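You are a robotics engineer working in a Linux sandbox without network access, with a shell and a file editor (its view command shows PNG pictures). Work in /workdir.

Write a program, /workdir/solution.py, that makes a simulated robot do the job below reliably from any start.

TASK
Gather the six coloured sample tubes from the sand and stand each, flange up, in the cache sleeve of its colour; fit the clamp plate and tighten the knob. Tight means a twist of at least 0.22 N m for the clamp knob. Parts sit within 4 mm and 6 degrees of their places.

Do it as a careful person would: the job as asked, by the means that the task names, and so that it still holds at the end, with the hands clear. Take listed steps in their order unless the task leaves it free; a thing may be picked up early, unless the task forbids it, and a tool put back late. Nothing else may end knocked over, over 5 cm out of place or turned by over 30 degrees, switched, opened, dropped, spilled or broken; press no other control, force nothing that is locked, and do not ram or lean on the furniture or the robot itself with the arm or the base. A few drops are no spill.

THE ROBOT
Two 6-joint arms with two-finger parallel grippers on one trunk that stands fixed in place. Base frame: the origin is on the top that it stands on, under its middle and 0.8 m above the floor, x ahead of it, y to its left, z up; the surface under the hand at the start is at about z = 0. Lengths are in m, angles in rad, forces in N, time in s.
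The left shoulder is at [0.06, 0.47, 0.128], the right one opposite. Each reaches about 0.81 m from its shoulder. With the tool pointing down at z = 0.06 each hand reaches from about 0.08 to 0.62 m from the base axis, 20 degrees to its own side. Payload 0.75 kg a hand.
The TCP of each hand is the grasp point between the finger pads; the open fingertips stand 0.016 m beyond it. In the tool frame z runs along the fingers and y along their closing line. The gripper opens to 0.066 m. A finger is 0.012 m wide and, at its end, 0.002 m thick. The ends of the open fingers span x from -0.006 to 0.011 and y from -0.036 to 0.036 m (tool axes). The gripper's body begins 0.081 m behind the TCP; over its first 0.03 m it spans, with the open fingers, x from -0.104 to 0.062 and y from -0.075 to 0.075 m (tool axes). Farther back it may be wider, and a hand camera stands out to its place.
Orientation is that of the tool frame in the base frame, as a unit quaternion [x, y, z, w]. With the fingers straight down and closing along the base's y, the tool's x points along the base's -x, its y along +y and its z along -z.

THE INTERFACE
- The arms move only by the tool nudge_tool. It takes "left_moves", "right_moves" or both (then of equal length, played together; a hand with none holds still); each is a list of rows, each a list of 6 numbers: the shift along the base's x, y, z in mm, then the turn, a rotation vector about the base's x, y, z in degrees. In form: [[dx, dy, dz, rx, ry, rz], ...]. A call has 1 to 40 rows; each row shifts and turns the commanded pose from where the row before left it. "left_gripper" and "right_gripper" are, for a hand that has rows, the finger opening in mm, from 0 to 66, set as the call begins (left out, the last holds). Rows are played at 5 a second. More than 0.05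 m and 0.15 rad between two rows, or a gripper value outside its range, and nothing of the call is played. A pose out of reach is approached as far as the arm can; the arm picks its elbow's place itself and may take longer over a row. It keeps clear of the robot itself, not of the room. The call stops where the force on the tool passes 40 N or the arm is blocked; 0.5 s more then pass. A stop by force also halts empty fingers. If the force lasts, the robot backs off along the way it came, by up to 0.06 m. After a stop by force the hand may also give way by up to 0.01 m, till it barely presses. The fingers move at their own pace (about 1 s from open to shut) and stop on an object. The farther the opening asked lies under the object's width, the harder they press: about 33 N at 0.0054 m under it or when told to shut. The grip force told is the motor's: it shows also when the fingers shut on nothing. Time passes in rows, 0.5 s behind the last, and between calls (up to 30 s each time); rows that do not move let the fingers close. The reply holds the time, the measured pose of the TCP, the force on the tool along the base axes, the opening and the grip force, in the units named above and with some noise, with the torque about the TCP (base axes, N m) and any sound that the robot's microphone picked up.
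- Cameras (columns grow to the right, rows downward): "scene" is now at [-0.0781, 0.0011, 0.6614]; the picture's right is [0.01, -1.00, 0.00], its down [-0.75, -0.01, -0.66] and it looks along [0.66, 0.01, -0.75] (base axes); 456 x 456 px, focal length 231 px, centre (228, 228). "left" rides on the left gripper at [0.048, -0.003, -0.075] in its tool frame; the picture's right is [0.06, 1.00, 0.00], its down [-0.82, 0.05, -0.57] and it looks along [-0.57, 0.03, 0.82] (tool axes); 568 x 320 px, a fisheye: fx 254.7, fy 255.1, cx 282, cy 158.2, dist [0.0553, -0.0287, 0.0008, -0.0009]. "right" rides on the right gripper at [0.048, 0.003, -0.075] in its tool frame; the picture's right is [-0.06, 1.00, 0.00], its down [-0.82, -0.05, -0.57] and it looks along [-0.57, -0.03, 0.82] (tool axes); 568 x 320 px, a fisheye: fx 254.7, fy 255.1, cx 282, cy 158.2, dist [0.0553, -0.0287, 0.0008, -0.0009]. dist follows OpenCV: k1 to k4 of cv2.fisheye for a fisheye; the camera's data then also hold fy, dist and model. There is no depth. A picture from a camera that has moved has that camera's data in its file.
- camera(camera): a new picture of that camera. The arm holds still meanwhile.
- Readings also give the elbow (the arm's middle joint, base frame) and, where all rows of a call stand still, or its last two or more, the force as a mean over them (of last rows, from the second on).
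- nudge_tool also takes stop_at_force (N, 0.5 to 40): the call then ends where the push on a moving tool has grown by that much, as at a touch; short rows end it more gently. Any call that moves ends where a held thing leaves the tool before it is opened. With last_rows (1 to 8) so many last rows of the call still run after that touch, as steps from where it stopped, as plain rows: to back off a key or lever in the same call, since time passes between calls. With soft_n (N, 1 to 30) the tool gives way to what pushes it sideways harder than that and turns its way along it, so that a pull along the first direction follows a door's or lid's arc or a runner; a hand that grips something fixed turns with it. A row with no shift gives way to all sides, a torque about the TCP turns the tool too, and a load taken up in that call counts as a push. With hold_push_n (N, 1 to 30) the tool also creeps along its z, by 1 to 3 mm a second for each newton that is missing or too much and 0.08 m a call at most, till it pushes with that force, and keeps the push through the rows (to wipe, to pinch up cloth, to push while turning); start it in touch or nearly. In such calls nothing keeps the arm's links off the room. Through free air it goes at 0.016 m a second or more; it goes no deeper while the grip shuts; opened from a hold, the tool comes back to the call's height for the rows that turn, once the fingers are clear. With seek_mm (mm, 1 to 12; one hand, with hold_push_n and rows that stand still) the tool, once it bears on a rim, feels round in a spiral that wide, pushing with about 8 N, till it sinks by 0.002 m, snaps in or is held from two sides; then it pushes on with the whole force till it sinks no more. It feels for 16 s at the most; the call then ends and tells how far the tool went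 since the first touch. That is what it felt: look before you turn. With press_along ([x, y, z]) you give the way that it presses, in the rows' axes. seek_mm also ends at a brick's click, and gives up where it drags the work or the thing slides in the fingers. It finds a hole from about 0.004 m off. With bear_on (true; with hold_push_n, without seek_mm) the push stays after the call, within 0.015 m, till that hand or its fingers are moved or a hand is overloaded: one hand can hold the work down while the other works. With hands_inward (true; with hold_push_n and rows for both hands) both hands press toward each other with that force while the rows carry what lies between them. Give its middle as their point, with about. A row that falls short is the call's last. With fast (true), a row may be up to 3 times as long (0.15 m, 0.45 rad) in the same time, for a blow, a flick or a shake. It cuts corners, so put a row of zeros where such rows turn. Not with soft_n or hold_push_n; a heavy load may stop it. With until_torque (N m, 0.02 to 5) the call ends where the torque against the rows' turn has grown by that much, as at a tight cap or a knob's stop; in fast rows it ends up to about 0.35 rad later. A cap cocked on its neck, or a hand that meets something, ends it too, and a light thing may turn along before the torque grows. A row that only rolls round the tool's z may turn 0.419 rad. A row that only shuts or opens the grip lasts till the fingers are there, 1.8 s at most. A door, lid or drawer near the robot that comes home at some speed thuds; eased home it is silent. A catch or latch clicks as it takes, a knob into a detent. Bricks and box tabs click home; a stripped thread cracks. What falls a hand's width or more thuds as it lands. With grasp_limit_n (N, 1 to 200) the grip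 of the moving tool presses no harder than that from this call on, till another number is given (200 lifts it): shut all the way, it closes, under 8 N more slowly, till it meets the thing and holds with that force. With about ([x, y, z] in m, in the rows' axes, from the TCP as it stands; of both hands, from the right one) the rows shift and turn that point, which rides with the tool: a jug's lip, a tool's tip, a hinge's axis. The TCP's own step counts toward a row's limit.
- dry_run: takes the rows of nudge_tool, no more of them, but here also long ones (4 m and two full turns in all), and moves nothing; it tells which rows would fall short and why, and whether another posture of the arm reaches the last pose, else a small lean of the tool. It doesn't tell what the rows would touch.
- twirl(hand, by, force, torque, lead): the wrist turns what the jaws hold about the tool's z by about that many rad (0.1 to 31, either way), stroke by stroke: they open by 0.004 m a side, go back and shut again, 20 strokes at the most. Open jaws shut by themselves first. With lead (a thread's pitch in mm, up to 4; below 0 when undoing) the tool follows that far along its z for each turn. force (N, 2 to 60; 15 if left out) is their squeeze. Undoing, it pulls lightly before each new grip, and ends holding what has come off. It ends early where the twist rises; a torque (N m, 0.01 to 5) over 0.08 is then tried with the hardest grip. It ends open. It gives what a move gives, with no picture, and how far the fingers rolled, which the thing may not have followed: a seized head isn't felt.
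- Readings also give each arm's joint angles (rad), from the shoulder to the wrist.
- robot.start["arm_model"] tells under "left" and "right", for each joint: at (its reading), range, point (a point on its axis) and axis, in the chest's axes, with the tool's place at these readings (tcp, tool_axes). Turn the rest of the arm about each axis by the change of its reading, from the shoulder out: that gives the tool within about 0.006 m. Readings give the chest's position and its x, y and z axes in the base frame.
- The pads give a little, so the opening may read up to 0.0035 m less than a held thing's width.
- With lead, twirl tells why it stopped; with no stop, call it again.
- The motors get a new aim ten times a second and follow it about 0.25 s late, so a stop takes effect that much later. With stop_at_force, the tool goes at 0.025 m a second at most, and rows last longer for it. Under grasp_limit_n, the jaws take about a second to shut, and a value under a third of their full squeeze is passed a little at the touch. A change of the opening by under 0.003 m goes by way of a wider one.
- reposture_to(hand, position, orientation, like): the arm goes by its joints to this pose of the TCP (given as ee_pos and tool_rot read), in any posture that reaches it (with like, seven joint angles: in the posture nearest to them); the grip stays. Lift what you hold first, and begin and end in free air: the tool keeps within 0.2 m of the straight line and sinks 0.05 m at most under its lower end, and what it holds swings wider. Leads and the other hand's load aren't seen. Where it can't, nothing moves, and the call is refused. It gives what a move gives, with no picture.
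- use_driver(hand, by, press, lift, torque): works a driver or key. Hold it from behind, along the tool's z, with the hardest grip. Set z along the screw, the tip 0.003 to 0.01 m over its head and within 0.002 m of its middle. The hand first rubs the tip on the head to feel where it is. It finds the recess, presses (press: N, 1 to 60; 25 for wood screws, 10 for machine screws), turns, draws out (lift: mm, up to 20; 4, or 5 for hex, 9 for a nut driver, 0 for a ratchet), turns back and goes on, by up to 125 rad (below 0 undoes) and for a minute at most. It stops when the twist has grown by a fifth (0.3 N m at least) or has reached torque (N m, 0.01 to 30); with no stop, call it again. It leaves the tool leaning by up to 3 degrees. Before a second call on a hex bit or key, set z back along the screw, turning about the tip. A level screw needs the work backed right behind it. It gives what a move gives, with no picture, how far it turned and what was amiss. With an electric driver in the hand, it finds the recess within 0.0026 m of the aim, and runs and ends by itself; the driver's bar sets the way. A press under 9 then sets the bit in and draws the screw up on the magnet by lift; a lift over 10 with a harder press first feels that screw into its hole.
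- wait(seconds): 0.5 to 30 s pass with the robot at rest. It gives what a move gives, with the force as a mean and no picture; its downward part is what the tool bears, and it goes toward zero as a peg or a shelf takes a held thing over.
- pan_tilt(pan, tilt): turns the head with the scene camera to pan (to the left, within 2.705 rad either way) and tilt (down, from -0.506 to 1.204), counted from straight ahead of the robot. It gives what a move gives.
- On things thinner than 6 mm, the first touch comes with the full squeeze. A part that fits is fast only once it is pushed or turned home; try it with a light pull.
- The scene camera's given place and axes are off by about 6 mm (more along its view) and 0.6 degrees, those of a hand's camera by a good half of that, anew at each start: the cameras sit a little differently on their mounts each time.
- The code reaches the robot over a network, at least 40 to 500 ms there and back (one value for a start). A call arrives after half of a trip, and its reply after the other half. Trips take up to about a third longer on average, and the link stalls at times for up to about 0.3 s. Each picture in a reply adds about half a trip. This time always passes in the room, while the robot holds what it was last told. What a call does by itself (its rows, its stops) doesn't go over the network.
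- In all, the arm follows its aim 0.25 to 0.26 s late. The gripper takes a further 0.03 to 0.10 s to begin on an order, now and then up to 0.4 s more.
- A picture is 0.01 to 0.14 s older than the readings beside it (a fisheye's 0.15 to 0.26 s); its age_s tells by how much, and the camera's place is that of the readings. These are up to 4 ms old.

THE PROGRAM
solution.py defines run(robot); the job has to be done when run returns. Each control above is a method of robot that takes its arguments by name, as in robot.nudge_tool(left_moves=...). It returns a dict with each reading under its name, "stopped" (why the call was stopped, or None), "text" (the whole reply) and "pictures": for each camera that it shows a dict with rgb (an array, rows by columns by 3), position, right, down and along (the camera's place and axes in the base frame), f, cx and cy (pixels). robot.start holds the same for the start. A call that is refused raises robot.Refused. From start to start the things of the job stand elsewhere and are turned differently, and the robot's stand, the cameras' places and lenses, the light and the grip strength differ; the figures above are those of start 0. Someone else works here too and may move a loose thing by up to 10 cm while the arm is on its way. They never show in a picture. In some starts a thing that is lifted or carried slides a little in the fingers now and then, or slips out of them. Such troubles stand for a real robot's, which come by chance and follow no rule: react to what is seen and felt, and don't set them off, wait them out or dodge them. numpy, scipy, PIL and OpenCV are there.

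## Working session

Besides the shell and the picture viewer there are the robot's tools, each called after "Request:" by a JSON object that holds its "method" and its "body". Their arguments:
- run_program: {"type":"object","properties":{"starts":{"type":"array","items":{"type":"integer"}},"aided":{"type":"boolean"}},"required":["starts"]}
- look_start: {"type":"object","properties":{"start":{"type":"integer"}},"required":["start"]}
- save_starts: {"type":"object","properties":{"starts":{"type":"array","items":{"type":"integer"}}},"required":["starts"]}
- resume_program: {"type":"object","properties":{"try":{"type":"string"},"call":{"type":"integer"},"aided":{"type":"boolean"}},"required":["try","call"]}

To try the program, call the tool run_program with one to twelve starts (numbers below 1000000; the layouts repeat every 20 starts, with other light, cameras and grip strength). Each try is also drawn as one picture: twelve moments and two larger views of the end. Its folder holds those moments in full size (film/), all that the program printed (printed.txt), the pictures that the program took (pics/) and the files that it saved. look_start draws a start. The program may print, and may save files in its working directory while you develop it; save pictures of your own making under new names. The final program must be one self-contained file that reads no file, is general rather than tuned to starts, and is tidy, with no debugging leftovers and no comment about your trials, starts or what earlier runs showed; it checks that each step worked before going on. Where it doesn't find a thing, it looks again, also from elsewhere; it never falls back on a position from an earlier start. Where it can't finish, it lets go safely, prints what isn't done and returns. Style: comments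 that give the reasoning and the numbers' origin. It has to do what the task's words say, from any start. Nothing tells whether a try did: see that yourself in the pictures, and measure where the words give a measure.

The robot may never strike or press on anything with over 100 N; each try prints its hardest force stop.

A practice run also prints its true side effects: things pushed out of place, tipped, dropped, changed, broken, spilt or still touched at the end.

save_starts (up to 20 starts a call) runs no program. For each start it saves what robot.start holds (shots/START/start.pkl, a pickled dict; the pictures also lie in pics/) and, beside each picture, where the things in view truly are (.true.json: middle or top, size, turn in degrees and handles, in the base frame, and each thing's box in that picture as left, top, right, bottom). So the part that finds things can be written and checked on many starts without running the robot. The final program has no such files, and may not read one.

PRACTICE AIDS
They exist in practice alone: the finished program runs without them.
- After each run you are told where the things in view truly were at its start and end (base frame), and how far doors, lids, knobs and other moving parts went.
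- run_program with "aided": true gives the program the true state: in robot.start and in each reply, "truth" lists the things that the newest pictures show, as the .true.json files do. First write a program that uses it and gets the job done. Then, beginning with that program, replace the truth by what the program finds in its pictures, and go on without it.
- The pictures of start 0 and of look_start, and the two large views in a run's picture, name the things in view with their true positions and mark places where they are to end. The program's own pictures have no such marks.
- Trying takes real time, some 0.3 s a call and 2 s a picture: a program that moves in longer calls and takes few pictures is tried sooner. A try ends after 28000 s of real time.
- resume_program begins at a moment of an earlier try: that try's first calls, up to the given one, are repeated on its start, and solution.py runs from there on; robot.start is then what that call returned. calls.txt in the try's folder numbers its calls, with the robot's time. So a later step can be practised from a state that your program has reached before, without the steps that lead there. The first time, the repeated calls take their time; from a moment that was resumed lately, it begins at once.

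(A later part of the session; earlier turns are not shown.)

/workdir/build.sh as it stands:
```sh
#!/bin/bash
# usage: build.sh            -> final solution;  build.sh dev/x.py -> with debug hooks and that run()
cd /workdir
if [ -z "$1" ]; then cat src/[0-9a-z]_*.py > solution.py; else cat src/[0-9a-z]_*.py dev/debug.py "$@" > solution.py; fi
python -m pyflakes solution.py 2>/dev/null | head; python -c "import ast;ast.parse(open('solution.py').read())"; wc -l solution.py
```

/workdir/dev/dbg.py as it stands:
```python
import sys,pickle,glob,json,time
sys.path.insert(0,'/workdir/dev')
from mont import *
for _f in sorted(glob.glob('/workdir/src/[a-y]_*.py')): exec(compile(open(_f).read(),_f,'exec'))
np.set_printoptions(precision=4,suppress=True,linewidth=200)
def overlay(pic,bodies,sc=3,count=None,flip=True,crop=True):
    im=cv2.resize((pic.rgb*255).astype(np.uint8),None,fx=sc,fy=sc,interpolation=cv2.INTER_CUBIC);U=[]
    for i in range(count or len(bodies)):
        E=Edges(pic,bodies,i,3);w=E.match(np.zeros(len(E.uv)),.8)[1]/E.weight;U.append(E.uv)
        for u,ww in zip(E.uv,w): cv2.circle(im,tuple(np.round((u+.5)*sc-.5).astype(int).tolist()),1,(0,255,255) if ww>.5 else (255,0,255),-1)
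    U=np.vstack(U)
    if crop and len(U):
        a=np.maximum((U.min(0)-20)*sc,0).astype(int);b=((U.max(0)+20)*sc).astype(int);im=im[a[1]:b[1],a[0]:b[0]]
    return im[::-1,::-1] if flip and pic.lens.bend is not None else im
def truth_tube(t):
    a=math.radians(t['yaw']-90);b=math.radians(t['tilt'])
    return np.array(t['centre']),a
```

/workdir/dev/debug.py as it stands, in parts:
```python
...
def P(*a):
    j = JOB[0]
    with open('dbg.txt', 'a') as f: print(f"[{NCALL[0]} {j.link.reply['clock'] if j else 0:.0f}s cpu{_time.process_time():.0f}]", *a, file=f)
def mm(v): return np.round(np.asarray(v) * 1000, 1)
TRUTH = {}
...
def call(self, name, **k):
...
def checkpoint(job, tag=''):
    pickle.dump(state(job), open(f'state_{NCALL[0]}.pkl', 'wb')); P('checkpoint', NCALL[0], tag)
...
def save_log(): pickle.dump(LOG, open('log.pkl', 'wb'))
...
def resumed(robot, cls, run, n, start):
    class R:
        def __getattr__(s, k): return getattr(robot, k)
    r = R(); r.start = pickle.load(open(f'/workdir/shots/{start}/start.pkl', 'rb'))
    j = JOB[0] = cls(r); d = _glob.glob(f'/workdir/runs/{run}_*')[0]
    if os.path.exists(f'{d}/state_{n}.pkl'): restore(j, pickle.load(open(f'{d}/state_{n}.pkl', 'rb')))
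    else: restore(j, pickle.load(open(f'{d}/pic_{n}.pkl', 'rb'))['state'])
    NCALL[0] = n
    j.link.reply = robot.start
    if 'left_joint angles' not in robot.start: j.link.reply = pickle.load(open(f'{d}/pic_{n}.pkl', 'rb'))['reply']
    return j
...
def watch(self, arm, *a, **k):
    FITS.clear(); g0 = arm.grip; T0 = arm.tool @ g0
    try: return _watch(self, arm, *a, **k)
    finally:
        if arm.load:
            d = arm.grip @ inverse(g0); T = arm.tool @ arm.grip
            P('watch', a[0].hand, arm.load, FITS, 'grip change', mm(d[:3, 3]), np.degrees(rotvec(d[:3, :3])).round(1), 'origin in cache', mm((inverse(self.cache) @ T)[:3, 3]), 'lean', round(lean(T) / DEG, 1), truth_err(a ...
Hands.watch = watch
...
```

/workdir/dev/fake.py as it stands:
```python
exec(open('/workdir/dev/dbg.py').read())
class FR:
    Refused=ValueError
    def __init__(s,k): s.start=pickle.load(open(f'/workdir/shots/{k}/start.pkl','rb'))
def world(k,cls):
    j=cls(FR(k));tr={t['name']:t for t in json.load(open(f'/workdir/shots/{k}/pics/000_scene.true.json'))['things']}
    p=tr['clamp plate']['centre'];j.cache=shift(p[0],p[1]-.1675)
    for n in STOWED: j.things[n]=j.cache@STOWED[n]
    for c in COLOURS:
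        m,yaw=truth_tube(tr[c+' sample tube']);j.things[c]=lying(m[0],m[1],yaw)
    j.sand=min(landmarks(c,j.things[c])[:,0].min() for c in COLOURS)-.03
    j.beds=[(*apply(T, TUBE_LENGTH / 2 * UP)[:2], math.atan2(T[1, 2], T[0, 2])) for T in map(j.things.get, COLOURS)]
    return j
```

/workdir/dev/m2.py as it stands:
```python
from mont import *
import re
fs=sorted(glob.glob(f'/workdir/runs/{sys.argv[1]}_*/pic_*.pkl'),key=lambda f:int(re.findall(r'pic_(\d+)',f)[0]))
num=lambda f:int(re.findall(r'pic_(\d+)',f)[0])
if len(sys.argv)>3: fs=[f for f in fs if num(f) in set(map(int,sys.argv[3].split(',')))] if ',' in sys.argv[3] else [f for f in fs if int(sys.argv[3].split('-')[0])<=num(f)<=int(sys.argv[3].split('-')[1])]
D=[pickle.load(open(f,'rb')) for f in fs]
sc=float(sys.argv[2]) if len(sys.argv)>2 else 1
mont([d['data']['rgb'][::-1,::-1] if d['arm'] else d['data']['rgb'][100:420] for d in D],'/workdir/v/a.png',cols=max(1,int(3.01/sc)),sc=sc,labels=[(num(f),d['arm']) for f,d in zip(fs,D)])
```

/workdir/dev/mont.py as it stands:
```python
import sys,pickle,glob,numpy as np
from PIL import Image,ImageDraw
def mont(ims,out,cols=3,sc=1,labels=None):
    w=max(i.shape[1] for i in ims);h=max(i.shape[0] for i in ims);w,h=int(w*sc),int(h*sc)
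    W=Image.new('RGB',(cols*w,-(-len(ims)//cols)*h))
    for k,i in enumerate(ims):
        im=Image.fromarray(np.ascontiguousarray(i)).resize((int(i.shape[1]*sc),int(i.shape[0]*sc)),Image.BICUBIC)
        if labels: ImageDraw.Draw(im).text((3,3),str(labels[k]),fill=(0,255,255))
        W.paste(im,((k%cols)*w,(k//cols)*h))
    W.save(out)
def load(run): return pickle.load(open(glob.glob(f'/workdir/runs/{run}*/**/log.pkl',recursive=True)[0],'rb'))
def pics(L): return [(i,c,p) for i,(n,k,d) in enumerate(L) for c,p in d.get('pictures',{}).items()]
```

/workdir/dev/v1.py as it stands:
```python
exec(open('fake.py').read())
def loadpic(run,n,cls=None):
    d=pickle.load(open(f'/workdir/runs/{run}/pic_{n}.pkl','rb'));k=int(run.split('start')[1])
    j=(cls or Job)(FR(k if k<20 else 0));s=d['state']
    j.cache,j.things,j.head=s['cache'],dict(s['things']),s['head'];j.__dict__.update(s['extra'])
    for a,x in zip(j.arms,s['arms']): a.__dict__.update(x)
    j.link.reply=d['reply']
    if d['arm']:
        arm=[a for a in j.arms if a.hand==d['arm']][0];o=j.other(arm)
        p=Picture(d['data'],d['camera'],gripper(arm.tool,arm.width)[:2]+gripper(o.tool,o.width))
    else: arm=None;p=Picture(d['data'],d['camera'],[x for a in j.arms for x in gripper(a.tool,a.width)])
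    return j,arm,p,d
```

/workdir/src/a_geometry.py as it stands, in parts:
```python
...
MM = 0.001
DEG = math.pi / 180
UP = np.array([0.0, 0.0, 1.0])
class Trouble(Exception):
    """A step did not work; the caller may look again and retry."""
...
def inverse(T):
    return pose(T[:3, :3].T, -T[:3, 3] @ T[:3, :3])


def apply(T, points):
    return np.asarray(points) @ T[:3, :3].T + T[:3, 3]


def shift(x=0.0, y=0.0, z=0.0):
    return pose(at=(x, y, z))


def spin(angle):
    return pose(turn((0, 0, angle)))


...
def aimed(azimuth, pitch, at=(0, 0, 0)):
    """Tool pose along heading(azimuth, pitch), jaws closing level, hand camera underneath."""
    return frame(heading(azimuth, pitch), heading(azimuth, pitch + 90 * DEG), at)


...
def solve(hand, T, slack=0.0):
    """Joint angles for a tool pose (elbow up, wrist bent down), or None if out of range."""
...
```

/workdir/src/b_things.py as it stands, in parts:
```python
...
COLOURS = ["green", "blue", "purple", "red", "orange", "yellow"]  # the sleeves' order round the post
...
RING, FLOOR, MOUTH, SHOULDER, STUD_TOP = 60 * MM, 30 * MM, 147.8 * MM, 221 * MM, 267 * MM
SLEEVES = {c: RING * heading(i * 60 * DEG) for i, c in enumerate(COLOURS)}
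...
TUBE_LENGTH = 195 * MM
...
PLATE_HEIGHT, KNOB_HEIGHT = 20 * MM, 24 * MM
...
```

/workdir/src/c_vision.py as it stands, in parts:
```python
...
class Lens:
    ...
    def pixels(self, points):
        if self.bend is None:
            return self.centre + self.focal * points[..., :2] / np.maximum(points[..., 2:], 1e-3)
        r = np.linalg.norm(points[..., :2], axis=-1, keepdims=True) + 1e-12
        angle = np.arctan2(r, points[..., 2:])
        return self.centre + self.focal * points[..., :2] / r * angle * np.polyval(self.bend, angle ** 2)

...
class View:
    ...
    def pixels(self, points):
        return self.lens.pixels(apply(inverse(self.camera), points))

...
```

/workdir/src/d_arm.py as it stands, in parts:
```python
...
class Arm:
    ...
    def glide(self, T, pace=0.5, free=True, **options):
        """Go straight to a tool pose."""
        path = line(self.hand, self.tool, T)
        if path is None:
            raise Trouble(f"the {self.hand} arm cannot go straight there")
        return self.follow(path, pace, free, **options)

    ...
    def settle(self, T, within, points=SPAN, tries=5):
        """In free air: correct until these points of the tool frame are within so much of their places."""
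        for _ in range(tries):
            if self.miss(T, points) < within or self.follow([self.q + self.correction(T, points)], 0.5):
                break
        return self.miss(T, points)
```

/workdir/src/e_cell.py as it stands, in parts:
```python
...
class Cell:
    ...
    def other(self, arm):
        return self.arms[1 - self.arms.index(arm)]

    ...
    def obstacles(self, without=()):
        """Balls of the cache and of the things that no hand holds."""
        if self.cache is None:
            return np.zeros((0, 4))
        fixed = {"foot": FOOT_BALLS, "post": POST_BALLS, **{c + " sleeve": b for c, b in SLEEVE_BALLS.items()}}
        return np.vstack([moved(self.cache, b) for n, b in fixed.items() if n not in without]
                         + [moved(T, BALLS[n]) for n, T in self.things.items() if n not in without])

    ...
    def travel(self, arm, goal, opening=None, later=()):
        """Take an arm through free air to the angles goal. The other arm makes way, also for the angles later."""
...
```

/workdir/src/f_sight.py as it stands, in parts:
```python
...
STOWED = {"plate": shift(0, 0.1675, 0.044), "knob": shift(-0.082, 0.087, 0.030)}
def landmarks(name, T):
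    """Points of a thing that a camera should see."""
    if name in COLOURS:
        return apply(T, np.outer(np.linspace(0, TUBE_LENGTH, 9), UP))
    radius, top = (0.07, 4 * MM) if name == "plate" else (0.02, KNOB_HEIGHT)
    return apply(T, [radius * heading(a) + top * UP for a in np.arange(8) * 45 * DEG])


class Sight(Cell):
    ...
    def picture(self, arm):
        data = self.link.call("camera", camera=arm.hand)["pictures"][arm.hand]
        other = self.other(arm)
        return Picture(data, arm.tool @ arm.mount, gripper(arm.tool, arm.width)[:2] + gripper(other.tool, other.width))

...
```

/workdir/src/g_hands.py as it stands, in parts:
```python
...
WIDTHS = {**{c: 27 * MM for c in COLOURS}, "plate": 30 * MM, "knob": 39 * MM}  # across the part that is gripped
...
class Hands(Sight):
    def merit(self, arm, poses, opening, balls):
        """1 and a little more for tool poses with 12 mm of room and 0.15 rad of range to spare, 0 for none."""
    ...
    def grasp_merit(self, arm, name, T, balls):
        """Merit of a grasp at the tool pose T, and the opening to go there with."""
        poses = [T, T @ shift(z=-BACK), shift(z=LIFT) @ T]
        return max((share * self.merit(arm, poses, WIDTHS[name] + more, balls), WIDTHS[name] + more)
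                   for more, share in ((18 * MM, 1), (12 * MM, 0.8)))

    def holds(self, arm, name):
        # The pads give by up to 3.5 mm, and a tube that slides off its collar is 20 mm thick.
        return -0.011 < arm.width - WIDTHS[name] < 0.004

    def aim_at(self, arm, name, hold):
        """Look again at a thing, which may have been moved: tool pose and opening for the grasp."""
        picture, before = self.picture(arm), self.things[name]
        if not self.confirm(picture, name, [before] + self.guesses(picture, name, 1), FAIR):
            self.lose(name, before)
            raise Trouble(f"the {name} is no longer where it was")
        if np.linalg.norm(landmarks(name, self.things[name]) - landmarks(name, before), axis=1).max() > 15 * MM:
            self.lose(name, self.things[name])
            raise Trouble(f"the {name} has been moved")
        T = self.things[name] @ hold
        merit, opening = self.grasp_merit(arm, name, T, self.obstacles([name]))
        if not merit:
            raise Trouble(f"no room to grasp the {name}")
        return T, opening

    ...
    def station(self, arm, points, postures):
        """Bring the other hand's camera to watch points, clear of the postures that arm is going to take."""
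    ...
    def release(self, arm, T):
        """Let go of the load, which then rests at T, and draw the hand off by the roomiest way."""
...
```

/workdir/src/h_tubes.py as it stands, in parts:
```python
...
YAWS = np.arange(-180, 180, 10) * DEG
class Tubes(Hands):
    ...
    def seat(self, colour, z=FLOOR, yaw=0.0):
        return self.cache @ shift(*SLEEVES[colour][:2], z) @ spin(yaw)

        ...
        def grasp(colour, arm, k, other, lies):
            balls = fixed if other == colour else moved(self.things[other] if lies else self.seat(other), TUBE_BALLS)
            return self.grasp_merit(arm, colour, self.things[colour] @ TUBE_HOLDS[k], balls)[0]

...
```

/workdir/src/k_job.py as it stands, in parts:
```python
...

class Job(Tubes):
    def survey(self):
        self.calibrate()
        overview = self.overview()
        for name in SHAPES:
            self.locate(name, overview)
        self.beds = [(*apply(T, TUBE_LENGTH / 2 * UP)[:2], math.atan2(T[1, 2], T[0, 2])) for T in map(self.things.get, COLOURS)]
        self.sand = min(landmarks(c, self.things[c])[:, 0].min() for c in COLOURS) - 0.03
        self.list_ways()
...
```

```bash
cd /workdir/dev && grep "confirm knob\|confirm plate" ../runs/013_start*/dbg.txt | cut -c9-200; cat > v5.py <<'E'
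exec(open('v1.py').read())
import re
ims=[]
for s in (3,4,10,11):
    n=int(re.findall(r'\[(\d+) .*confirm knob True',open(f'/workdir/runs/013_start{s}/dbg.txt').read())[0])
    j,arm,p,d=loadpic(f'013_start{s}',n)
    u,v=p.pixels(apply(j.cache@STOWED['knob'],(0,0,.012))).astype(int)
    ims.append(((p.rgb[max(v-50,0):v+50,u-50:u+50]**.6)*255).astype(np.uint8)[::-1,::-1])
mont(ims,'/workdir/v/a.png',cols=4,sc=4)
j=world(0,Job)
for k in (0,1,2):
  j=world(k,Job)
  for c in COLOURS: j.things[c]=j.seat(c)
  j.things['plate']=j.cache@shift(z=.225);j.things.pop('knob');balls=j.obstacles()
  for arm in j.arms:
    for flip in (0,180):
      out=[]
      for pitch in (25,30,35,40,45,50,55,60,65):
        ok=[j.merit(arm,[j.cache@shift(z=z)@aimed(a*DEG,pitch*DEG)@spin(flip*DEG) for z in (.257,.28)],.06,np.zeros((0,4)))>.7 for a in range(-180,180,5)]
        runs=[(list(g)) for k_,g in itertools.groupby(zip(range(-180,180,5),ok),key=lambda t:t[1]) if k_]
        out.append(f"{pitch}:"+','.join(f"{r[0][0]}..{r[-1][0]}" for r in runs))
      print(k,arm.hand,flip,' '.join(out))
E
python v5.py
```

```text
013_start10/dbg.txt:[52 177s cpu63] confirm plate True [([0.69], [113.0]), ([0.12], [21.0]), ([0.13], [17.0]), ([0.39], [66.0]), ([0.15], [22.0])] (array([458.7, 134.6,  44.4]), 'truth off [-0
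013_start10/dbg.txt:[54 184s cpu67] confirm knob False [([0.5], [37.0]), ([0.34], [15.0]), ([0.43], [28.0]), ([0.31], [16.0]), ([0.33], [25.0])] 
013_start10/dbg.txt:[56 193s cpu69] confirm knob False [([0.29], [23.0]), ([0.28], [17.0]), ([0.39], [30.0]), ([0.22], [20.0])] 
013_start10/dbg.txt:[58 202s cpu72] confirm knob False [([0.36], [22.0]), ([0.39], [26.0]), ([0.36], [22.0]), ([0.18], [12.0])] 
013_start10/dbg.txt:[60 210s cpu76] confirm knob False [([0.52], [21.0]), ([0.5], [17.0]), ([0.39], [19.0]), ([0.42], [32.0]), ([0.47], [27.0])] 
013_start10/dbg.txt:[62 218s cpu79] confirm knob True [([0.54], [30.0]), ([0.28], [15.0]), ([0.29], [20.0]), ([0.35], [25.0]), ([0.46], [39.0])] (array([374.7,  53.8,  30.3]), 'truth off [-2.3
013_start11/dbg.txt:[46 167s cpu58] confirm plate True [([0.7], [110.0]), ([0.1], [18.0]), ([0.1], [13.0]), ([0.69], [114.0]), ([0.09], [15.0])] (array([464.2, 131.2,  43.4]), 'truth off [ 5.2
013_start11/dbg.txt:[48 174s cpu62] confirm knob True [([0.58], [42.0]), ([0.42], [19.0]), ([0.37], [13.0]), ([0.43], [29.0]), ([0.37], [15.0])] (array([381.8,  50.1,  29.9]), 'truth off [ 4.8
013_start3/dbg.txt:[50 173s cpu65] confirm plate True [([0.83], [141.0]), ([0.22], [38.0]), ([0.73], [129.0])] (array([453.3, 181.5,  43.3]), 'truth off [-5.7 -0.6 -0.7] tilt 0 yaw -90.0')
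013_start3/dbg.txt:[52 179s cpu69] confirm knob True [([0.69], [49.0]), ([0.39], [12.0]), ([0.39], [26.0]), ([0.39], [11.0]), ([0.39], [28.0])] (array([371.8, 100.8,  29.7]), 'truth off [-5.2 
013_start4/dbg.txt:[46 151s cpu57] confirm plate True [([0.7], [122.0]), ([0.11], [18.0]), ([0.15], [18.0]), ([0.58], [103.0]), ([0.11], [17.0])] (array([402.7, 133. ,  44.3]), 'truth off [-6.
013_start4/dbg.txt:[48 157s cpu59] confirm knob True [([0.53], [39.0]), ([0.36], [12.0]), ([0.51], [17.0]), ([0.52], [20.0]), ([0.36], [8.0])] (array([320.1,  52.7,  30.3]), 'truth off [-6.9  
0 left 0 25:-110..-65,-35..10 30:-105..-55,-40..10 35:-100..5 40:-100..0 45:-90..-5 50:-85..-15 55:-70..-25 60: 65:
0 left 180 25:-110..-65,-35..10 30:-105..-60,-35..10 35:-100..-65,-35..5 40:-100..-65,-30..0 45:-90..-70,-30..-5 50:-85..-70,-25..-15 55: 60: 65:
0 right 0 25:0..35,65..105 30:0..100 35:5..95 40:10..90 45:20..80 50:30..70 55: 60: 65:
0 right 180 25:0..35,65..105 30:0..40,65..100 35:5..35,65..95 40:10..30,70..90 45:20..30,70..80 50: 55: 60: 65:
1 left 0 25:-110..-70,-40..0 30:-110..-60,-50..0 35:-105..-5 40:-100..-10 45:-95..-15 50:-85..-25 55:-65..-45 60: 65:
1 left 180 25:-110..-70,-40..0 30:-110..-65,-45..0 35:-105..-70,-40..-5 40:-100..-75,-35..-10 45:-95..-75,-35..-15 50:-85..-80,-30..-25 55: 60: 65:
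1 right 0 25:-25..35,70..125 30:-20..40,65..125 35:-20..120 40:-15..120 45:-10..115 50:-10..110 55:-5..105 60:5..95 65:15..85
1 right 180 25:-25..35,70..125 30:-20..40,65..125 35:-20..40,65..120 40:-15..35,65..120 45:-10..35,70..115 50:-10..30,70..110 55:-5..30,75..105 60:5..25,75..95 65:15..25,80..85
2 left 0 25:-100..-65,-40..-5 30:-95..-10 35:-90..-15 40:-85..-20 45:-70..-30 50: 55: 60: 65:
2 left 180 25:-100..-65,-40..-5 30:-95..-65,-40..-10 35:-90..-70,-35..-15 40:-85..-70,-30..-20 45:-30..-30 50: 55: 60: 65:
2 right 0 25:-15..30,65..110 30:-15..35,55..110 35:-10..105 40:-5..100 45:-5..100 50:5..90 55:15..80 60:30..65 65:
2 right 180 25:-15..30,65..110 30:-15..35,60..110 35:-10..35,60..105 40:-5..30,65..100 45:-5..30,65..100 50:5..25,70..90 55:15..20,75..80 60: 65:
```

View /workdir/v/a.png

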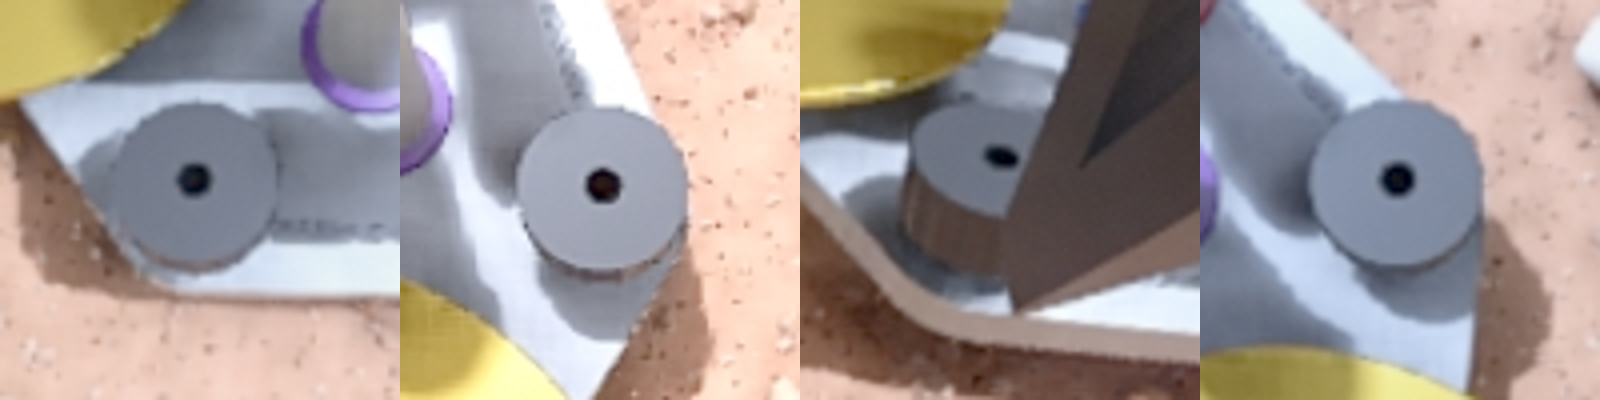

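```bash
cd /workdir && cat > src/i_clamp.py <<'E'


# ---------------------------------------------------------------- the plate and the knob

def side_hold(pitch, low):
    """Tool pose on an upright round thing, pointing along its x axis, with the fingers' lowest corner at low."""
    T = aimed(0, pitch)
    pad, corner = apply(T, [(2.5 * MM, 0, 9 * MM), (11 * MM, 0, 16 * MM)])
    return shift(-pad[0], 0, low - corner[2]) @ T


# The arms cannot point straight down over the post, so both parts are held from the side.
PITCHES = np.arange(35, 61, 5) * DEG
LOWEST = {"plate": 6.5 * MM, "knob": 3 * MM}  # the fingertips stay 3 mm over the disc, or over what the knob rests on
SEATS = {"plate": FLOOR + TUBE_LENGTH, "knob": FLOOR + TUBE_LENGTH + PLATE_HEIGHT}
OVER_STUD = STUD_TOP + 25 * MM


class Clamp(Tubes):
    def on_post(self, z, yaw=0.0):
        return self.cache @ shift(z=z) @ spin(yaw)

    def post_merit(self, arm, name, yaw, hold):
        poses = [self.on_post(z, yaw) @ hold for z in (SEATS[name], OVER_STUD)]
        return self.merit(arm, poses, WIDTHS[name] + 18 * MM, np.zeros((0, 4)))

    def fetch(self, name):
        """Pick the plate or the knob up with the hand and hold that serve best both here and at the post."""
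        balls, options = self.obstacles([name]), []
        for arm, pitch in itertools.product(self.arms, PITCHES):
            hold = side_hold(pitch, LOWEST[name])
            there = sorted(self.post_merit(arm, name, yaw, hold) for yaw in YAWS)
            merit, yaw = max((self.grasp_merit(arm, name, self.things[name] @ spin(yaw) @ hold, balls)[0], yaw) for yaw in YAWS)
            options.append((merit * sum(there[-3 if name == "plate" else 0:]), arm, spin(yaw) @ hold))
        merit, arm, hold = max(options, key=lambda o: o[0])
        if not merit:
            raise Trouble(f"no hand can take the {name} to the post")
        self.take(arm, name, hold)
        return arm

    def centre(self, arm, yaw):
        """Bring the load's hole 4 mm over the stud, under the other hand's camera."""
        postures = [solve(arm.hand, self.on_post(z, yaw) @ inverse(arm.grip), 0.1) for z in (SEATS[arm.load], OVER_STUD)]
        self.travel(arm, postures[-1], later=postures)
        points = np.vstack([landmarks(arm.load, self.on_post(STUD_TOP + 0.01)), apply(self.cache, [at + MOUTH * UP for at in SLEEVES.values()])])
        self.station(arm, points, postures)
        for z in (10 * MM, 4 * MM):
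            self.watch(arm, self.other(arm))
            T = self.on_post(STUD_TOP + z, yaw) @ inverse(arm.grip)
            arm.glide(T, 0.3)
            arm.settle(T, 1 * MM, apply(arm.grip, [(0, 0, 0), (0.015, 0, 0), (0, 0.015, 0)]))
E
sed -i 's/class Job(Tubes)/class Job(Clamp)/' src/k_job.py
cat > dev/x4.py <<'E'
def tr(name):
    t = TRUTH['clamp ' + name]; c = TRUTH.get('sample cache')
    return f"{name} {mm(t['centre'])} tilt {t['tilt']} yaw {t['yaw']}"
def run(robot):
    j = resumed(robot, Job, '013_start3', 236, 3)
    try:
        a = j.fetch('plate'); checkpoint(j)
        yaw = max(YAWS, key=lambda y: j.post_merit(a, 'plate', y, inverse(a.grip)))
        j.centre(a, yaw); checkpoint(j); P(tr('plate'))
        j.watch(a, j.other(a))
        a.glide(j.on_post(STUD_TOP - .012, yaw) @ inverse(a.grip), .15, free=False); P(tr('plate'))
        j.watch(a, j.other(a)); checkpoint(j)
        if (a.tool @ a.grip)[2, 3] > STUD_TOP - .005:
            r = j.link.call('nudge_tool', **{a.hand + '_moves': [[0] * 6] * 5}, hold_push_n=5, seek_mm=5, press_along=[0, 0, -1]); a.aim = None
            P(r['text'], tr('plate')); j.watch(a, j.other(a))
        if (a.tool @ a.grip)[2, 3] > STUD_TOP - .005: return
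        a.glide(j.on_post(SEATS['plate'] - .001, yaw) @ inverse(a.grip), .2, free=False); P(tr('plate'))
        j.release(a, j.on_post(SEATS['plate'])); j.done.add('plate'); j.picture(j.other(a)); P(tr('plate')); checkpoint(j, 'plate')
        a = j.fetch('knob'); checkpoint(j)
        yaws = [y for y in np.arange(-180, 180, 2) * DEG if j.post_merit(a, 'knob', y, inverse(a.grip)) > .6]
        P('yaws', np.degrees(yaws).round())
        j.centre(a, yaws[-1]); P(tr('knob')); j.watch(a, j.other(a));  checkpoint(j, 'over')
        a.glide(j.on_post(STUD_TOP - .008, yaws[-1]) @ inverse(a.grip), .15, free=False); P(tr('knob'))
        j.watch(a, j.other(a)); checkpoint(j, 'on')
        for y in yaws[::-10]:
            a.glide(j.on_post(STUD_TOP - .008, y) @ inverse(a.grip), .3, free=False); P(tr('knob'))
        j.watch(a, j.other(a)); checkpoint(j, 'turned')
    finally: save_log()
E
sed -i "s#d = _glob.glob(f'/workdir/runs/{run}_\*')\[0\]#d = _glob.glob(f'/workdir/runs/{run}*')[0]#" dev/debug.py; grep -n "_glob.glob" dev/debug.py
cat > dev/t4.py <<'E'
exec(open('fake.py').read())
for k in (0,1,2):
    j=world(k,Job)
    for c in COLOURS: j.things[c]=j.seat(c)
    def take(arm,name,hold):
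        T=j.things[name]@hold
        print(k,name,arm.hand,'az',round(math.atan2(T[1,2],T[0,2])/DEG),'pitch',round(-math.asin(T[2,2])/DEG),j.grasp_merit(arm,name,T,j.obstacles([name])),[(round(y/DEG),round(float(j.post_merit(arm,name,y,spin(-math.atan2(T[1,2],T[0,2]))@hold)),2)) for y in YAWS if j.post_merit(arm,name,y,spin(-math.atan2(T[1,2],T[0,2]))@hold)])
    j.take=take
    j.fetch('plate');j.things['plate']=j.on_post(.225);j.fetch('knob')
E
cd dev && python t4.py
```

```text
80:    j = JOB[0] = cls(r); d = _glob.glob(f'/workdir/runs/{run}*')[0]
0 plate left az 10 pitch 35 (np.float64(1.211677919984909), 0.048) [(-90, 1.21), (-80, 1.25), (-70, 1.23), (-60, 1.19), (-50, 1.16), (-40, 1.18), (-30, 1.22), (-20, 1.25), (-10, 1.22), (0, 0.77)]
0 knob left az 20 pitch 35 (np.float64(0.3978746070614189), 0.057) [(-100, 0.25), (-90, 1.21), (-80, 1.25), (-70, 1.25), (-60, 1.2), (-50, 1.18), (-40, 1.19), (-30, 1.23), (-20, 1.25), (-10, 1.23), (0, 1.0)]
1 plate left az 0 pitch 35 (np.float64(1.2152640959507641), 0.048) [(-100, 1.02), (-90, 1.22), (-80, 1.25), (-70, 1.2), (-60, 1.17), (-50, 1.17), (-40, 1.21), (-30, 1.25), (-20, 1.22), (-10, 0.81)]
1 knob right az 20 pitch 45 (np.float64(0.31087573359402426), 0.057) [(0, 1.19), (10, 1.25), (20, 1.25), (30, 1.25), (40, 1.25), (50, 1.25), (60, 1.25), (70, 1.25), (80, 1.25), (90, 1.25), (100, 1.21), (110, 0.48)]
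2 plate left az 0 pitch 35 (np.float64(1.2152640959505852), 0.048) [(-80, 1.17), (-70, 1.22), (-60, 1.2), (-50, 1.19), (-40, 1.21), (-30, 1.21), (-20, 1.03)]
2 knob right az 20 pitch 35 (np.float64(0.3967347400173848), 0.057) [(0, 1.21), (10, 1.25), (20, 1.25), (30, 1.22), (40, 1.18), (50, 1.17), (60, 1.2), (70, 1.25), (80, 1.25), (90, 1.24), (100, 1.16)]
```

```bash
cd /workdir && python - <<'E'
p='src/g_hands.py';s=open(p).read()
s=s.replace('''    def holds(self''','''    def around(self, name):
        """Obstacles to a grasp. The fingertips pass close over the cache's foot by design where a thing rests on it."""
        return self.obstacles([name, "foot"] if self.things[name][2, 3] > FLOOR - 5 * MM else [name])

    def holds(self''').replace("self.grasp_merit(arm, name, T, self.obstacles([name]))","self.grasp_merit(arm, name, T, self.around(name))")
open(p,'w').write(s)
p='src/i_clamp.py';s=open(p).read()
s=s.replace("self.obstacles([name]), []","self.around(name), []").replace('"knob": 3 * MM','"knob": 4 * MM').replace("stay 3 mm over","stay 3 to 4 mm over")
open(p,'w').write(s)
E
sed -i 's/j.obstacles(\[name\])/j.around(name)/' dev/t4.py; cd dev; python t4.py | cut -c1-90; cd ..; ./build.sh dev/x4.py; tail -2 runs/013_start3/calls.txt | cut -c1-200
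```

```text
0 plate left az 10 pitch 35 (np.float64(1.211677919984909), 0.048) [(-90, 1.21), (-80, 1.2
0 knob left az -10 pitch 35 (np.float64(1.246251458495816), 0.057) [(-100, 0.18), (-90, 1.
1 plate left az 0 pitch 40 (np.float64(1.2379863108046183), 0.048) [(-90, 1.17), (-80, 1.2
1 knob right az 10 pitch 45 (np.float64(1.1920355925234252), 0.057) [(0, 1.19), (10, 1.25)
2 plate left az 0 pitch 35 (np.float64(1.2152640959505852), 0.048) [(-80, 1.17), (-70, 1.2
2 knob right az 10 pitch 35 (np.float64(1.1768399056004808), 0.057) [(0, 1.21), (10, 1.25)
1649 solution.py
235 707.0 s nudge_tool
236 707.0 s camera
```

Request:
{"method": "resume_program", "body": {"try": "013_start3", "call": 236, "aided": true}}

```text
start 3: the program ran to its end; ended at 895 s after 72 calls; force stops 0; side effects: cache knob is still touched; picture: runs/014_start3/film.png
truly, at the start (base frame, m): red sample tube middle [0.262, -0.039, 0.016], turned 0.0 degrees; yellow sample tube middle [0.464, -0.33, 0.016], turned 72.0 degrees; green sample tube middle [0.28, 0.184, 0.016], turned -168.0 degrees; blue sample tube middle [0.419, -0.215, 0.016], turned 84.0 degrees; orange sample tube middle [0.369, -0.079, 0.016], turned 36.0 degrees; purple sample tube middle [0.456, 0.32, 0.016], turned -66.0 degrees; clamp plate middle [0.459, 0.182, 0.054], turned -90.0 degrees; clamp knob middle [0.377, 0.102, 0.042], turned -90.0 degrees; crust crumb middle [0.309, 0.232, 0.004], turned 4.0 degrees; crust crumb middle [0.251, 0.197, 0.004], turned -1.0 degrees; crust crumb middle [0.316, 0.143, 0.004], turned -83.0 degrees; crust crumb middle [0.338, 0.157, 0.004], turned -90.0 degrees; crust crumb middle [0.353, 0.21, 0.004], turned -29.0 degrees; crust crumb middle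 [0.255, 0.152, 0.003], turned -69.0 degrees; crust crumb middle [0.322, 0.27, 0.003], turned 74.0 degrees; crust crumb middle [0.389, 0.162, 0.003], turned 42.0 degrees
truly, at the end (base frame, m): red sample tube middle [0.398, 0.016, 0.128], turned 101.0 degrees; yellow sample tube middle [0.489, -0.036, 0.128], turned -152.0 degrees; green sample tube middle [0.519, 0.015, 0.128], turned -19.0 degrees; blue sample tube middle [0.489, 0.067, 0.128], turned -7.0 degrees; orange sample tube middle [0.43, -0.036, 0.128], turned -170.0 degrees; purple sample tube middle [0.428, 0.068, 0.128], turned 12.0 degrees; clamp plate middle [0.459, 0.016, 0.235], turned -178.0 degrees; clamp knob middle [0.461, 0.026, 0.279], turned -176.0 degrees; flat pebble middle [0.479, -0.11, 0.008], turned -107.0 degrees; crust crumb middle [0.482, -0.154, 0.002], turned -81.0 degrees; crust crumb middle [0.453, -0.175, 0.003], turned -40.0 degrees; crust crumb middle [0.471, -0.085, 0.004], turned 71.0 degrees; sample cache middle [0.45, 0.072, 0.134], turned -90.0 degrees; pebble middle [0.421, -0.086, 0.003], turned -116.0 degrees; crust crumb middle [0.511, -0.088, 0.004], turned -34.0 degrees; pebble middle [0.428, -0.078, 0.003], turned -115.0 degrees
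truly, parts that move: near front castor brake turns from 0 (shut) to 22 (open) degrees: -0 at the start, -0 to -0 on the way, -0 at the end; near front castor fork turns from 0 (shut) to 360 (open) degrees: 0 at the start, 0 to 0 on the way, 0 at the end
```

```bash
cd /workdir; sed 's/grip change/gc/; s/origin in cache/o/; s/truth off/t/; s/cpu[0-9]*//; s/  */ /g; s/ d \[[^]]*\] e \[[^]]*\]//; s/ sag .*//' runs/014_start3/dbg.txt | cut -c1-250; cd dev; python m2.py 014 1
```

```text
[236 706s ] >> take ['left', 'plate']
[238 720s ] follow left to [399. 172. 102.] mm [-1.6 -1. 1. ] w 66.0 F [-0.6 0.4 1. ]
[239 720s ] confirm plate True [([0.79], [132.0]), ([0.79], [130.0]), ([0.24], [44.0]), ([0.46], [75.0])] (array([454. , 181.2, 42.8]), 't [-5.9 -0.8 -1.2] tilt 0 yaw -90.0')
[240 723s ] follow left to [420. 175. 88.] mm [0.5 0.5 1.5] w 48.2 F [-0.9 3.1 1.1]
[241 723s ] confirm plate True [([0.76], [140.0]), ([0.76], [139.0]), ([0.15], [25.0]), ([0.4], [69.0])] (array([454. , 180.4, 43.6]), 't [-6. -1.6 -0.4] tilt 0 yaw -90.0')
[242 727s ] follow left to [448. 180. 68.] mm [ 0.8 0.4 -0.5] w 48.2 F [ 0.6 0.5 -0.9]
[243 728s ] jaws left 0 -> 31.1 23.6
[244 731s ] follow left to [448. 180. 128.] mm [-2.3 -1.5 -7.4] w 31.1 F [ 1.2 -1.4 -3.6]
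[245 731s ] watch left plate [([0.63, 0.61], [51.0, 85.0]), ([0.63, 0.61], [50.0, 85.0])] gc [ 0.8 -0.2 -0.2] [-0. -0.3 -0.1] o [ -2.3 164.1 96.8] lean 0.8 t [-6.6 -1.5 0.3] tilt 1 yaw -91.0
[245 731s ] checkpoint 245 
[247 743s ] follow left to [454. 18. 316.] mm [-0.8 2.8 -3.6] w 31.2 F [-5.1 3.6 -3.9]
[247 743s ] >> station ['left']
[248 746s ] follow right to [324. -70. 231.] mm [ 0.6 -1.1 -1.4] w 66.1 F [-0.4 -1.9 -3. ]
[249 746s ] watch right plate [([0.68, 0.44], [234.0, 76.0]), ([0.68, 0.19], [234.0, 24.0])] gc [-1.5 0.1 0.7] [-0. -0.2 -0.1] o [ 0.5 1.8 288.4] lean 1.0 t [-4.9 -0.9 -0.2] tilt 1 yaw 178.0
[250 750s ] follow left to [454. 20. 300.] mm [ 3.4 1. -6.1] w 31.2 F [ 1.2 -0.9 -3.3]
[251 752s ] follow left to [454. 20. 300.] mm [ 0.5 -0.6 -3.8] w 31.2 F [-0.7 1.3 -5.3]
[252 753s ] follow left to [454. 19. 300.] mm [-0. -0.8 1.5] w 31.2 F [ 5.4 -4.8 0. ]
[253 755s ] follow left to [454. 19. 300.] mm [-0.6 0.3 -3. ] w 31.2 F [-0.7 0.9 -5.7]
[254 756s ] follow left to [454. 19. 300.] mm [0.9 0.6 1.8] w 31.2 F [-0.9 -0.1 -5.2]
[255 758s ] follow left to [454. 19. 300.] mm [-1.8 -0.2 2.2] w 31.2 F [ 2. -1.4 -2.1]
[256 758s ] watch right plate [([0.68, 0.44], [233.0, 75.0]), ([0.68, 0.17], [232.0, 25.0])] gc [2.3 0.3 0.4] [0. 0.2 0.1] o [ -1.7 0.9 277.1] lean 0.9 t [-6.1 -0.7 -1.5] tilt 1 yaw 178.0
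[257 762s ] follow left to [454. 18. 296.] mm [ 2. 0.6 -0.4] w 31.2 F [ 3.8 -3.6 -0.9]
[258 763s ] follow left to [454. 18. 296.] mm [-2.3 -1.9 -1.5] w 31.2 F [ 0.8 -1.8 -1.7]
[259 765s ] follow left to [454. 18. 296.] mm [2.8 1.3 0.9] w 31.2 F [ 7.2 -4.8 0.4]
[260 766s ] follow left to [454. 18. 296.] mm [-1.7 -0.8 -3.8] w 31.2 F [ 3.2 -2.6 -2.9]
[261 768s ] follow left to [454. 18. 296.] mm [ 2.6 2.1 -0.4] w 31.2 F [ 0.4 -0.2 -5. ]
[262 770s ] follow left to [454. 18. 296.] mm [-2.2 -2.5 -0.1] w 31.2 F [ 5.8 -4.6 -0.7]
[262 770s ] checkpoint 262 
[262 770s ] plate [457. 12. 282.] tilt 0 yaw 178.0
[263 770s ] watch right plate [([0.66, 0.43], [224.0, 73.0]), ([0.66, 0.21], [225.0, 38.0])] gc [-1.9 0.3 -0.7] [-0. -0.2 0.1] o [ -1.9 -3. 272.9] lean 0.2 t [-4.2 -0.5 0.3] tilt 0 yaw 178.0
[264 774s ] follow left to [453. 19. 278.] mm [ 1. -0. 3.3] w 31.2 F [ 0.9 -1.1 -3.1]
[264 774s ] plate [460. 16. 268.] tilt 0 yaw 178.0
[265 774s ] watch right plate [([0.69, 0.38], [232.0, 67.0]), ([0.68, 0.45], [229.0, 78.0])] gc [-5.7 0.6 -1.1] [-0. 1. 3.] o [ 2.9 -1.9 263.6] lean 2.4 t [-2.9 -3.5 5. ] tilt 0 yaw 178.0
[265 774s ] checkpoint 265 
[266 795s ] clock: 794.8
left_ee_pos: [0.4473, 0.019, 0.2517]
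left_tool_rot: [0.561, 0.669, -0.289, 0.392]
left_ft_force: [10.5, -11.0, 7.0]
left_mean force: [1.58, -2.32, 5.16]
left_torque: [-0.12, -0.22, 0.05]
left_grip_width: 0.0306
left_grip_force: 24.1
left_joint angles: [0.689, 0.323, 0.0, 1.37, 0.859, 0.738, -1.148]
left_elbow: [0.178, 0.3742, 0.3949]
right_ee_pos: [0.3336, -0.0828, 0.2274]
right_tool_rot: [-0.234, 0.888, 0.153, 0.365]
right_ft_force: [-0.1, 0.9, -0.4]
right_mean force: [-0.05, 0.79, -0.29]
right_torque: [0.01, -0.01, -0.05]
right_grip_width: 0.0661
right_grip_force: 0.0
right_joint angles: [1.084, -0.045, 0.0, 1.838, -0.522, 0.653, 0.873]
right_elbow: [0.0826, -0.4282, 0.4293]
left joints allow a turn about the tool's z of: [1.92, -4.189]
the left tool went since the first touch: [-0.0092, 0.0039, 0.0003]
chest position: [0.0001, -0.0001, 0.1281]
chest axes: [[1.0, 0.0, 0.0001], [0.0, 1.0, 0.0], [-0.0001, 0.0, 1.0]]
head pan, tilt: [-0.007, 1.004] plate [451. 18. 237.] tilt 2 yaw 176.0
[267 795s ] watch right plate [([0.62, 0.69], [196.0, 117.0]), ([0.62, 0.69], [196.0, 118.0])] gc [3.1 1.6 3.4] [-0.1 2.4 -2.1] o [ -4.5 0.1 227.4] lean 1.8 t [-1.5 -3.5 -0.2] tilt 2 yaw 176.0
[268 798s ] follow left to [450. 22. 246.] mm [-6.6 1. 9.6] w 30.5 F [ 0.2 -5.2 -3.2]
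[268 798s ] plate [449. 19. 243.] tilt 1 yaw 176.0
[268 798s ] >> release ['left']
[269 800s ] jaws left 66.0 -> 65.7 0.1
[270 803s ] follow left to [434. 73. 288.] mm [-0.6 2.9 31.1] w 65.7 F [ 3.4 -2. 0.2]
[271 803s ] plate [459. 16. 235.] tilt 0 yaw -178.0
[271 803s ] checkpoint 271 plate
[271 803s ] >> take ['left', 'knob']
[273 812s ] follow left to [318. 110. 86.] mm [ 0.8 -2. 9.8] w 65.7 F [-0.7 1.7 -0.3]
[274 812s ] confirm knob True [([0.6], [80.0]), ([0.6], [80.0]), ([0.31], [20.0]), ([0.58], [39.0])] (array([374.8, 99.6, 29.6]), 't [-3.2 -2.4 -0.4] tilt 0 yaw -90.0')
[275 816s ] follow left to [341. 106. 72.] mm [ 1.1 -1.8 2.1] w 56.7 F [ 0.4 -1.4 -1.3]
[276 817s ] follow left to [341. 106. 72.] mm [-0.8 0.6 -0.4] w 56.7 F [-1. -0.3 -1.6]
[277 817s ] confirm knob True [([0.56], [87.0]), ([0.55], [87.0])] (array([375.5, 99.8, 30.1]), 't [-2.5 -2.1 0.1] tilt 0 yaw -90.0')
[278 820s ] follow left to [370. 101. 52.] mm [0.7 0.4 0.6] w 56.7 F [ 0.7 -1.1 0.2]
[279 822s ] jaws left 0 -> 37.6 24.0
[280 824s ] follow left to [370. 101. 112.] mm [-0.3 1.8 -1.3] w 37.6 F [ 1.3 -1.5 0. ]
[281 824s ] watch left knob [([0.67, 0.45], [210.0, 66.0]), ([0.71, 0.22], [137.0, 36.0])] gc [-1.7 0.2 3.7] [-0. 0.1 0.2] o [-74.7 87.9 86.6] lean 0.1 t [ 1.9 -2.5 -0.5] tilt 0 yaw -87.0
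[281 824s ] checkpoint 281 
[281 824s ] yaws [-100. -98. -96. -94. -92. -90. -88. -86. -84. -82. -80. -78. -76. -74. -72. -70. -68. -66. -64. -62. -60. -58. -56. -54. -52. -50. -48. -46. -44. -42. -40. -38. -36.
 -34. -32. -30. -28. -26. -24. -22. -20. -18. -16. -14. -12. -10. -8. -6. -4. -2. 0.]
[282 830s ] follow right to [ 250. -330. 300.] mm [ 1. -0.2 3.9] w 66.1 F [1.1 0.9 2.6]
[283 839s ] follow left to [446. 14. 316.] mm [ 0.3 1.6 -3.5] w 37.6 F [-1.3 2.4 -1.4]
[283 839s ] >> station ['left']
[284 844s ] follow right to [ 462. -140. 243.] mm [ 1.8 0.9 -1.8] w 66.1 F [3.5 2.5 2.1]
[285 844s ] watch right knob [([0.68, 0.44], [209.0, 25.0]), ([0.68, 0.53], [209.0, 27.0])] gc [0. 0. 0.] [-0. 0. -0.] o [ 0.1 1.8 288.4] lean 0.9 t [ 2.9 1.2 -0.2] tilt 2 yaw -76.0
[286 847s ] follow left to [446. 14. 301.] mm [-0.5 -3.7 -8.4] w 37.6 F [ 0.4 -0.5 -2.4]
[287 849s ] follow left to [446. 14. 301.] mm [1.2 2. 4.8] w 37.6 F [ 3.1 -5.1 1.6]
[288 851s ] follow left to [446. 14. 301.] mm [-2.6 -0.7 1.2] w 37.6 F [-4.6 9.3 -6.5]
[289 852s ] follow left to [446. 14. 301.] mm [2.1 1.8 0.7] w 37.6 F [-3.1 8.6 -4.9]
[290 854s ] follow left to [446. 14. 301.] mm [-2.3 -1.4 -0.4] w 37.6 F [ 0.5 -0.7 -0.4]
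[291 856s ] follow left to [446. 14. 301.] mm [2.1 2. 3.7] w 37.6 F [0.2 1.9 0.5]
[292 856s ] watch right knob [([0.67, 0.43], [204.0, 24.0]), ([0.67, 0.43], [204.0, 24.0])] gc [0. 0. 0.] [-0. 0. -0.] o [ 2.2 1.9 280.7] lean 0.3 t [2.7 1.5 0.1] tilt 3 yaw -76.0
[293 859s ] follow left to [446. 14. 295.] mm [-1.3 -1.8 -3.8] w 37.6 F [-2.1 3.7 -2.3]
[294 861s ] follow left to [446. 14. 295.] mm [ 2.6 0.9 -4. ] w 37.6 F [ 3.9 -7.9 1.9]
[295 863s ] follow left to [446. 14. 295.] mm [-2. -2. -1.4] w 37.6 F [ 3.5 -10.3 3.1]
[296 864s ] follow left to [446. 14. 295.] mm [ 2.4 1.1 -1.7] w 37.6 F [ 5.7 -12.1 4.5]
[297 866s ] follow left to [446. 14. 295.] mm [-2.1 -2.1 -0.9] w 37.6 F [ 4.5 -9.1 2.1]
[298 868s ] follow left to [446. 14. 295.] mm [ 1. 1. -1.] w 37.6 F [ 2. -3.1 -1.1]
[298 868s ] knob [453. 15. 281.] tilt 3 yaw -76.0
[299 868s ] watch right knob [([0.67, 0.48], [207.0, 27.0]), ([0.67, 0.47], [207.0, 26.0])] gc [0. 0. 0.] [-0. 0. -0.] o [ 0.9 1.1 270. ] lean 0.1 t [2.5 0.6 0.4] tilt 3 yaw -76.0
[299 868s ] checkpoint 299 over
[300 872s ] follow left to [446. 14. 283.] mm [-0.2 1. 7.9] w 37.6 F [ 1.5 -2.3 1.2]
[300 872s ] knob [452. 15. 279.] tilt 4 yaw -76.0
[301 872s ] watch right knob [([0.65, 0.44], [201.0, 24.0]), ([0.66, 0.47], [201.0, 24.0])] gc [0. 0. 0.] [-0. 0. -0.] o [ 0.2 0.7 267. ] lean 1.0 t [ 2.6 0.3 -0.6] tilt 4 yaw -76.0
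[301 872s ] checkpoint 301 on
[302 875s ] follow left to [446. 14. 283.] mm [-0.6 1.8 8.2] w 37.6 F [ 0.9 -2.1 1.9]
[302 875s ] knob [451. 16. 279.] tilt 3 yaw -76.0
[303 879s ] follow left to [446. 17. 283.] mm [-0.6 0.8 8. ] w 37.6 F [-0.1 -0.3 -0.6]
[303 879s ] knob [452. 18. 279.] tilt 3 yaw -96.0
[304 883s ] follow left to [448. 20. 283.] mm [1.3 1.8 8.8] w 37.6 F [ 1.1 -2. 0.8]
[304 883s ] knob [454. 21. 279.] tilt 3 yaw -116.0
[305 888s ] follow left to [450. 22. 283.] mm [0.1 1.6 9.1] w 37.6 F [ 3.7 -3.4 2.9]
[305 888s ] knob [456. 23. 280.] tilt 4 yaw -136.0
[306 892s ] follow left to [453. 23. 283.] mm [-0.4 1.8 8.5] w 37.6 F [ 2.4 -0.8 1.3]
[306 892s ] knob [458. 25. 279.] tilt 3 yaw -156.0
[307 895s ] follow left to [456. 23. 283.] mm [-0.8 3.1 8.5] w 37.6 F [-3.3 3.3 -1. ]
[307 895s ] knob [461. 26. 279.] tilt 3 yaw -176.0
[308 895s ] watch right knob [([0.67, 0.46], [206.0, 28.0]), ([0.67, 0.54], [206.0, 32.0])] gc [ 3.1 0.5 -5. ] [ 0.3 -39.3 0.5] o [ -1.4 -4.7 278.9] lean 39.4 t [-6.7 -8.7 8.6] tilt 3 yaw -176.0
[308 895s ] checkpoint 308 turned
```

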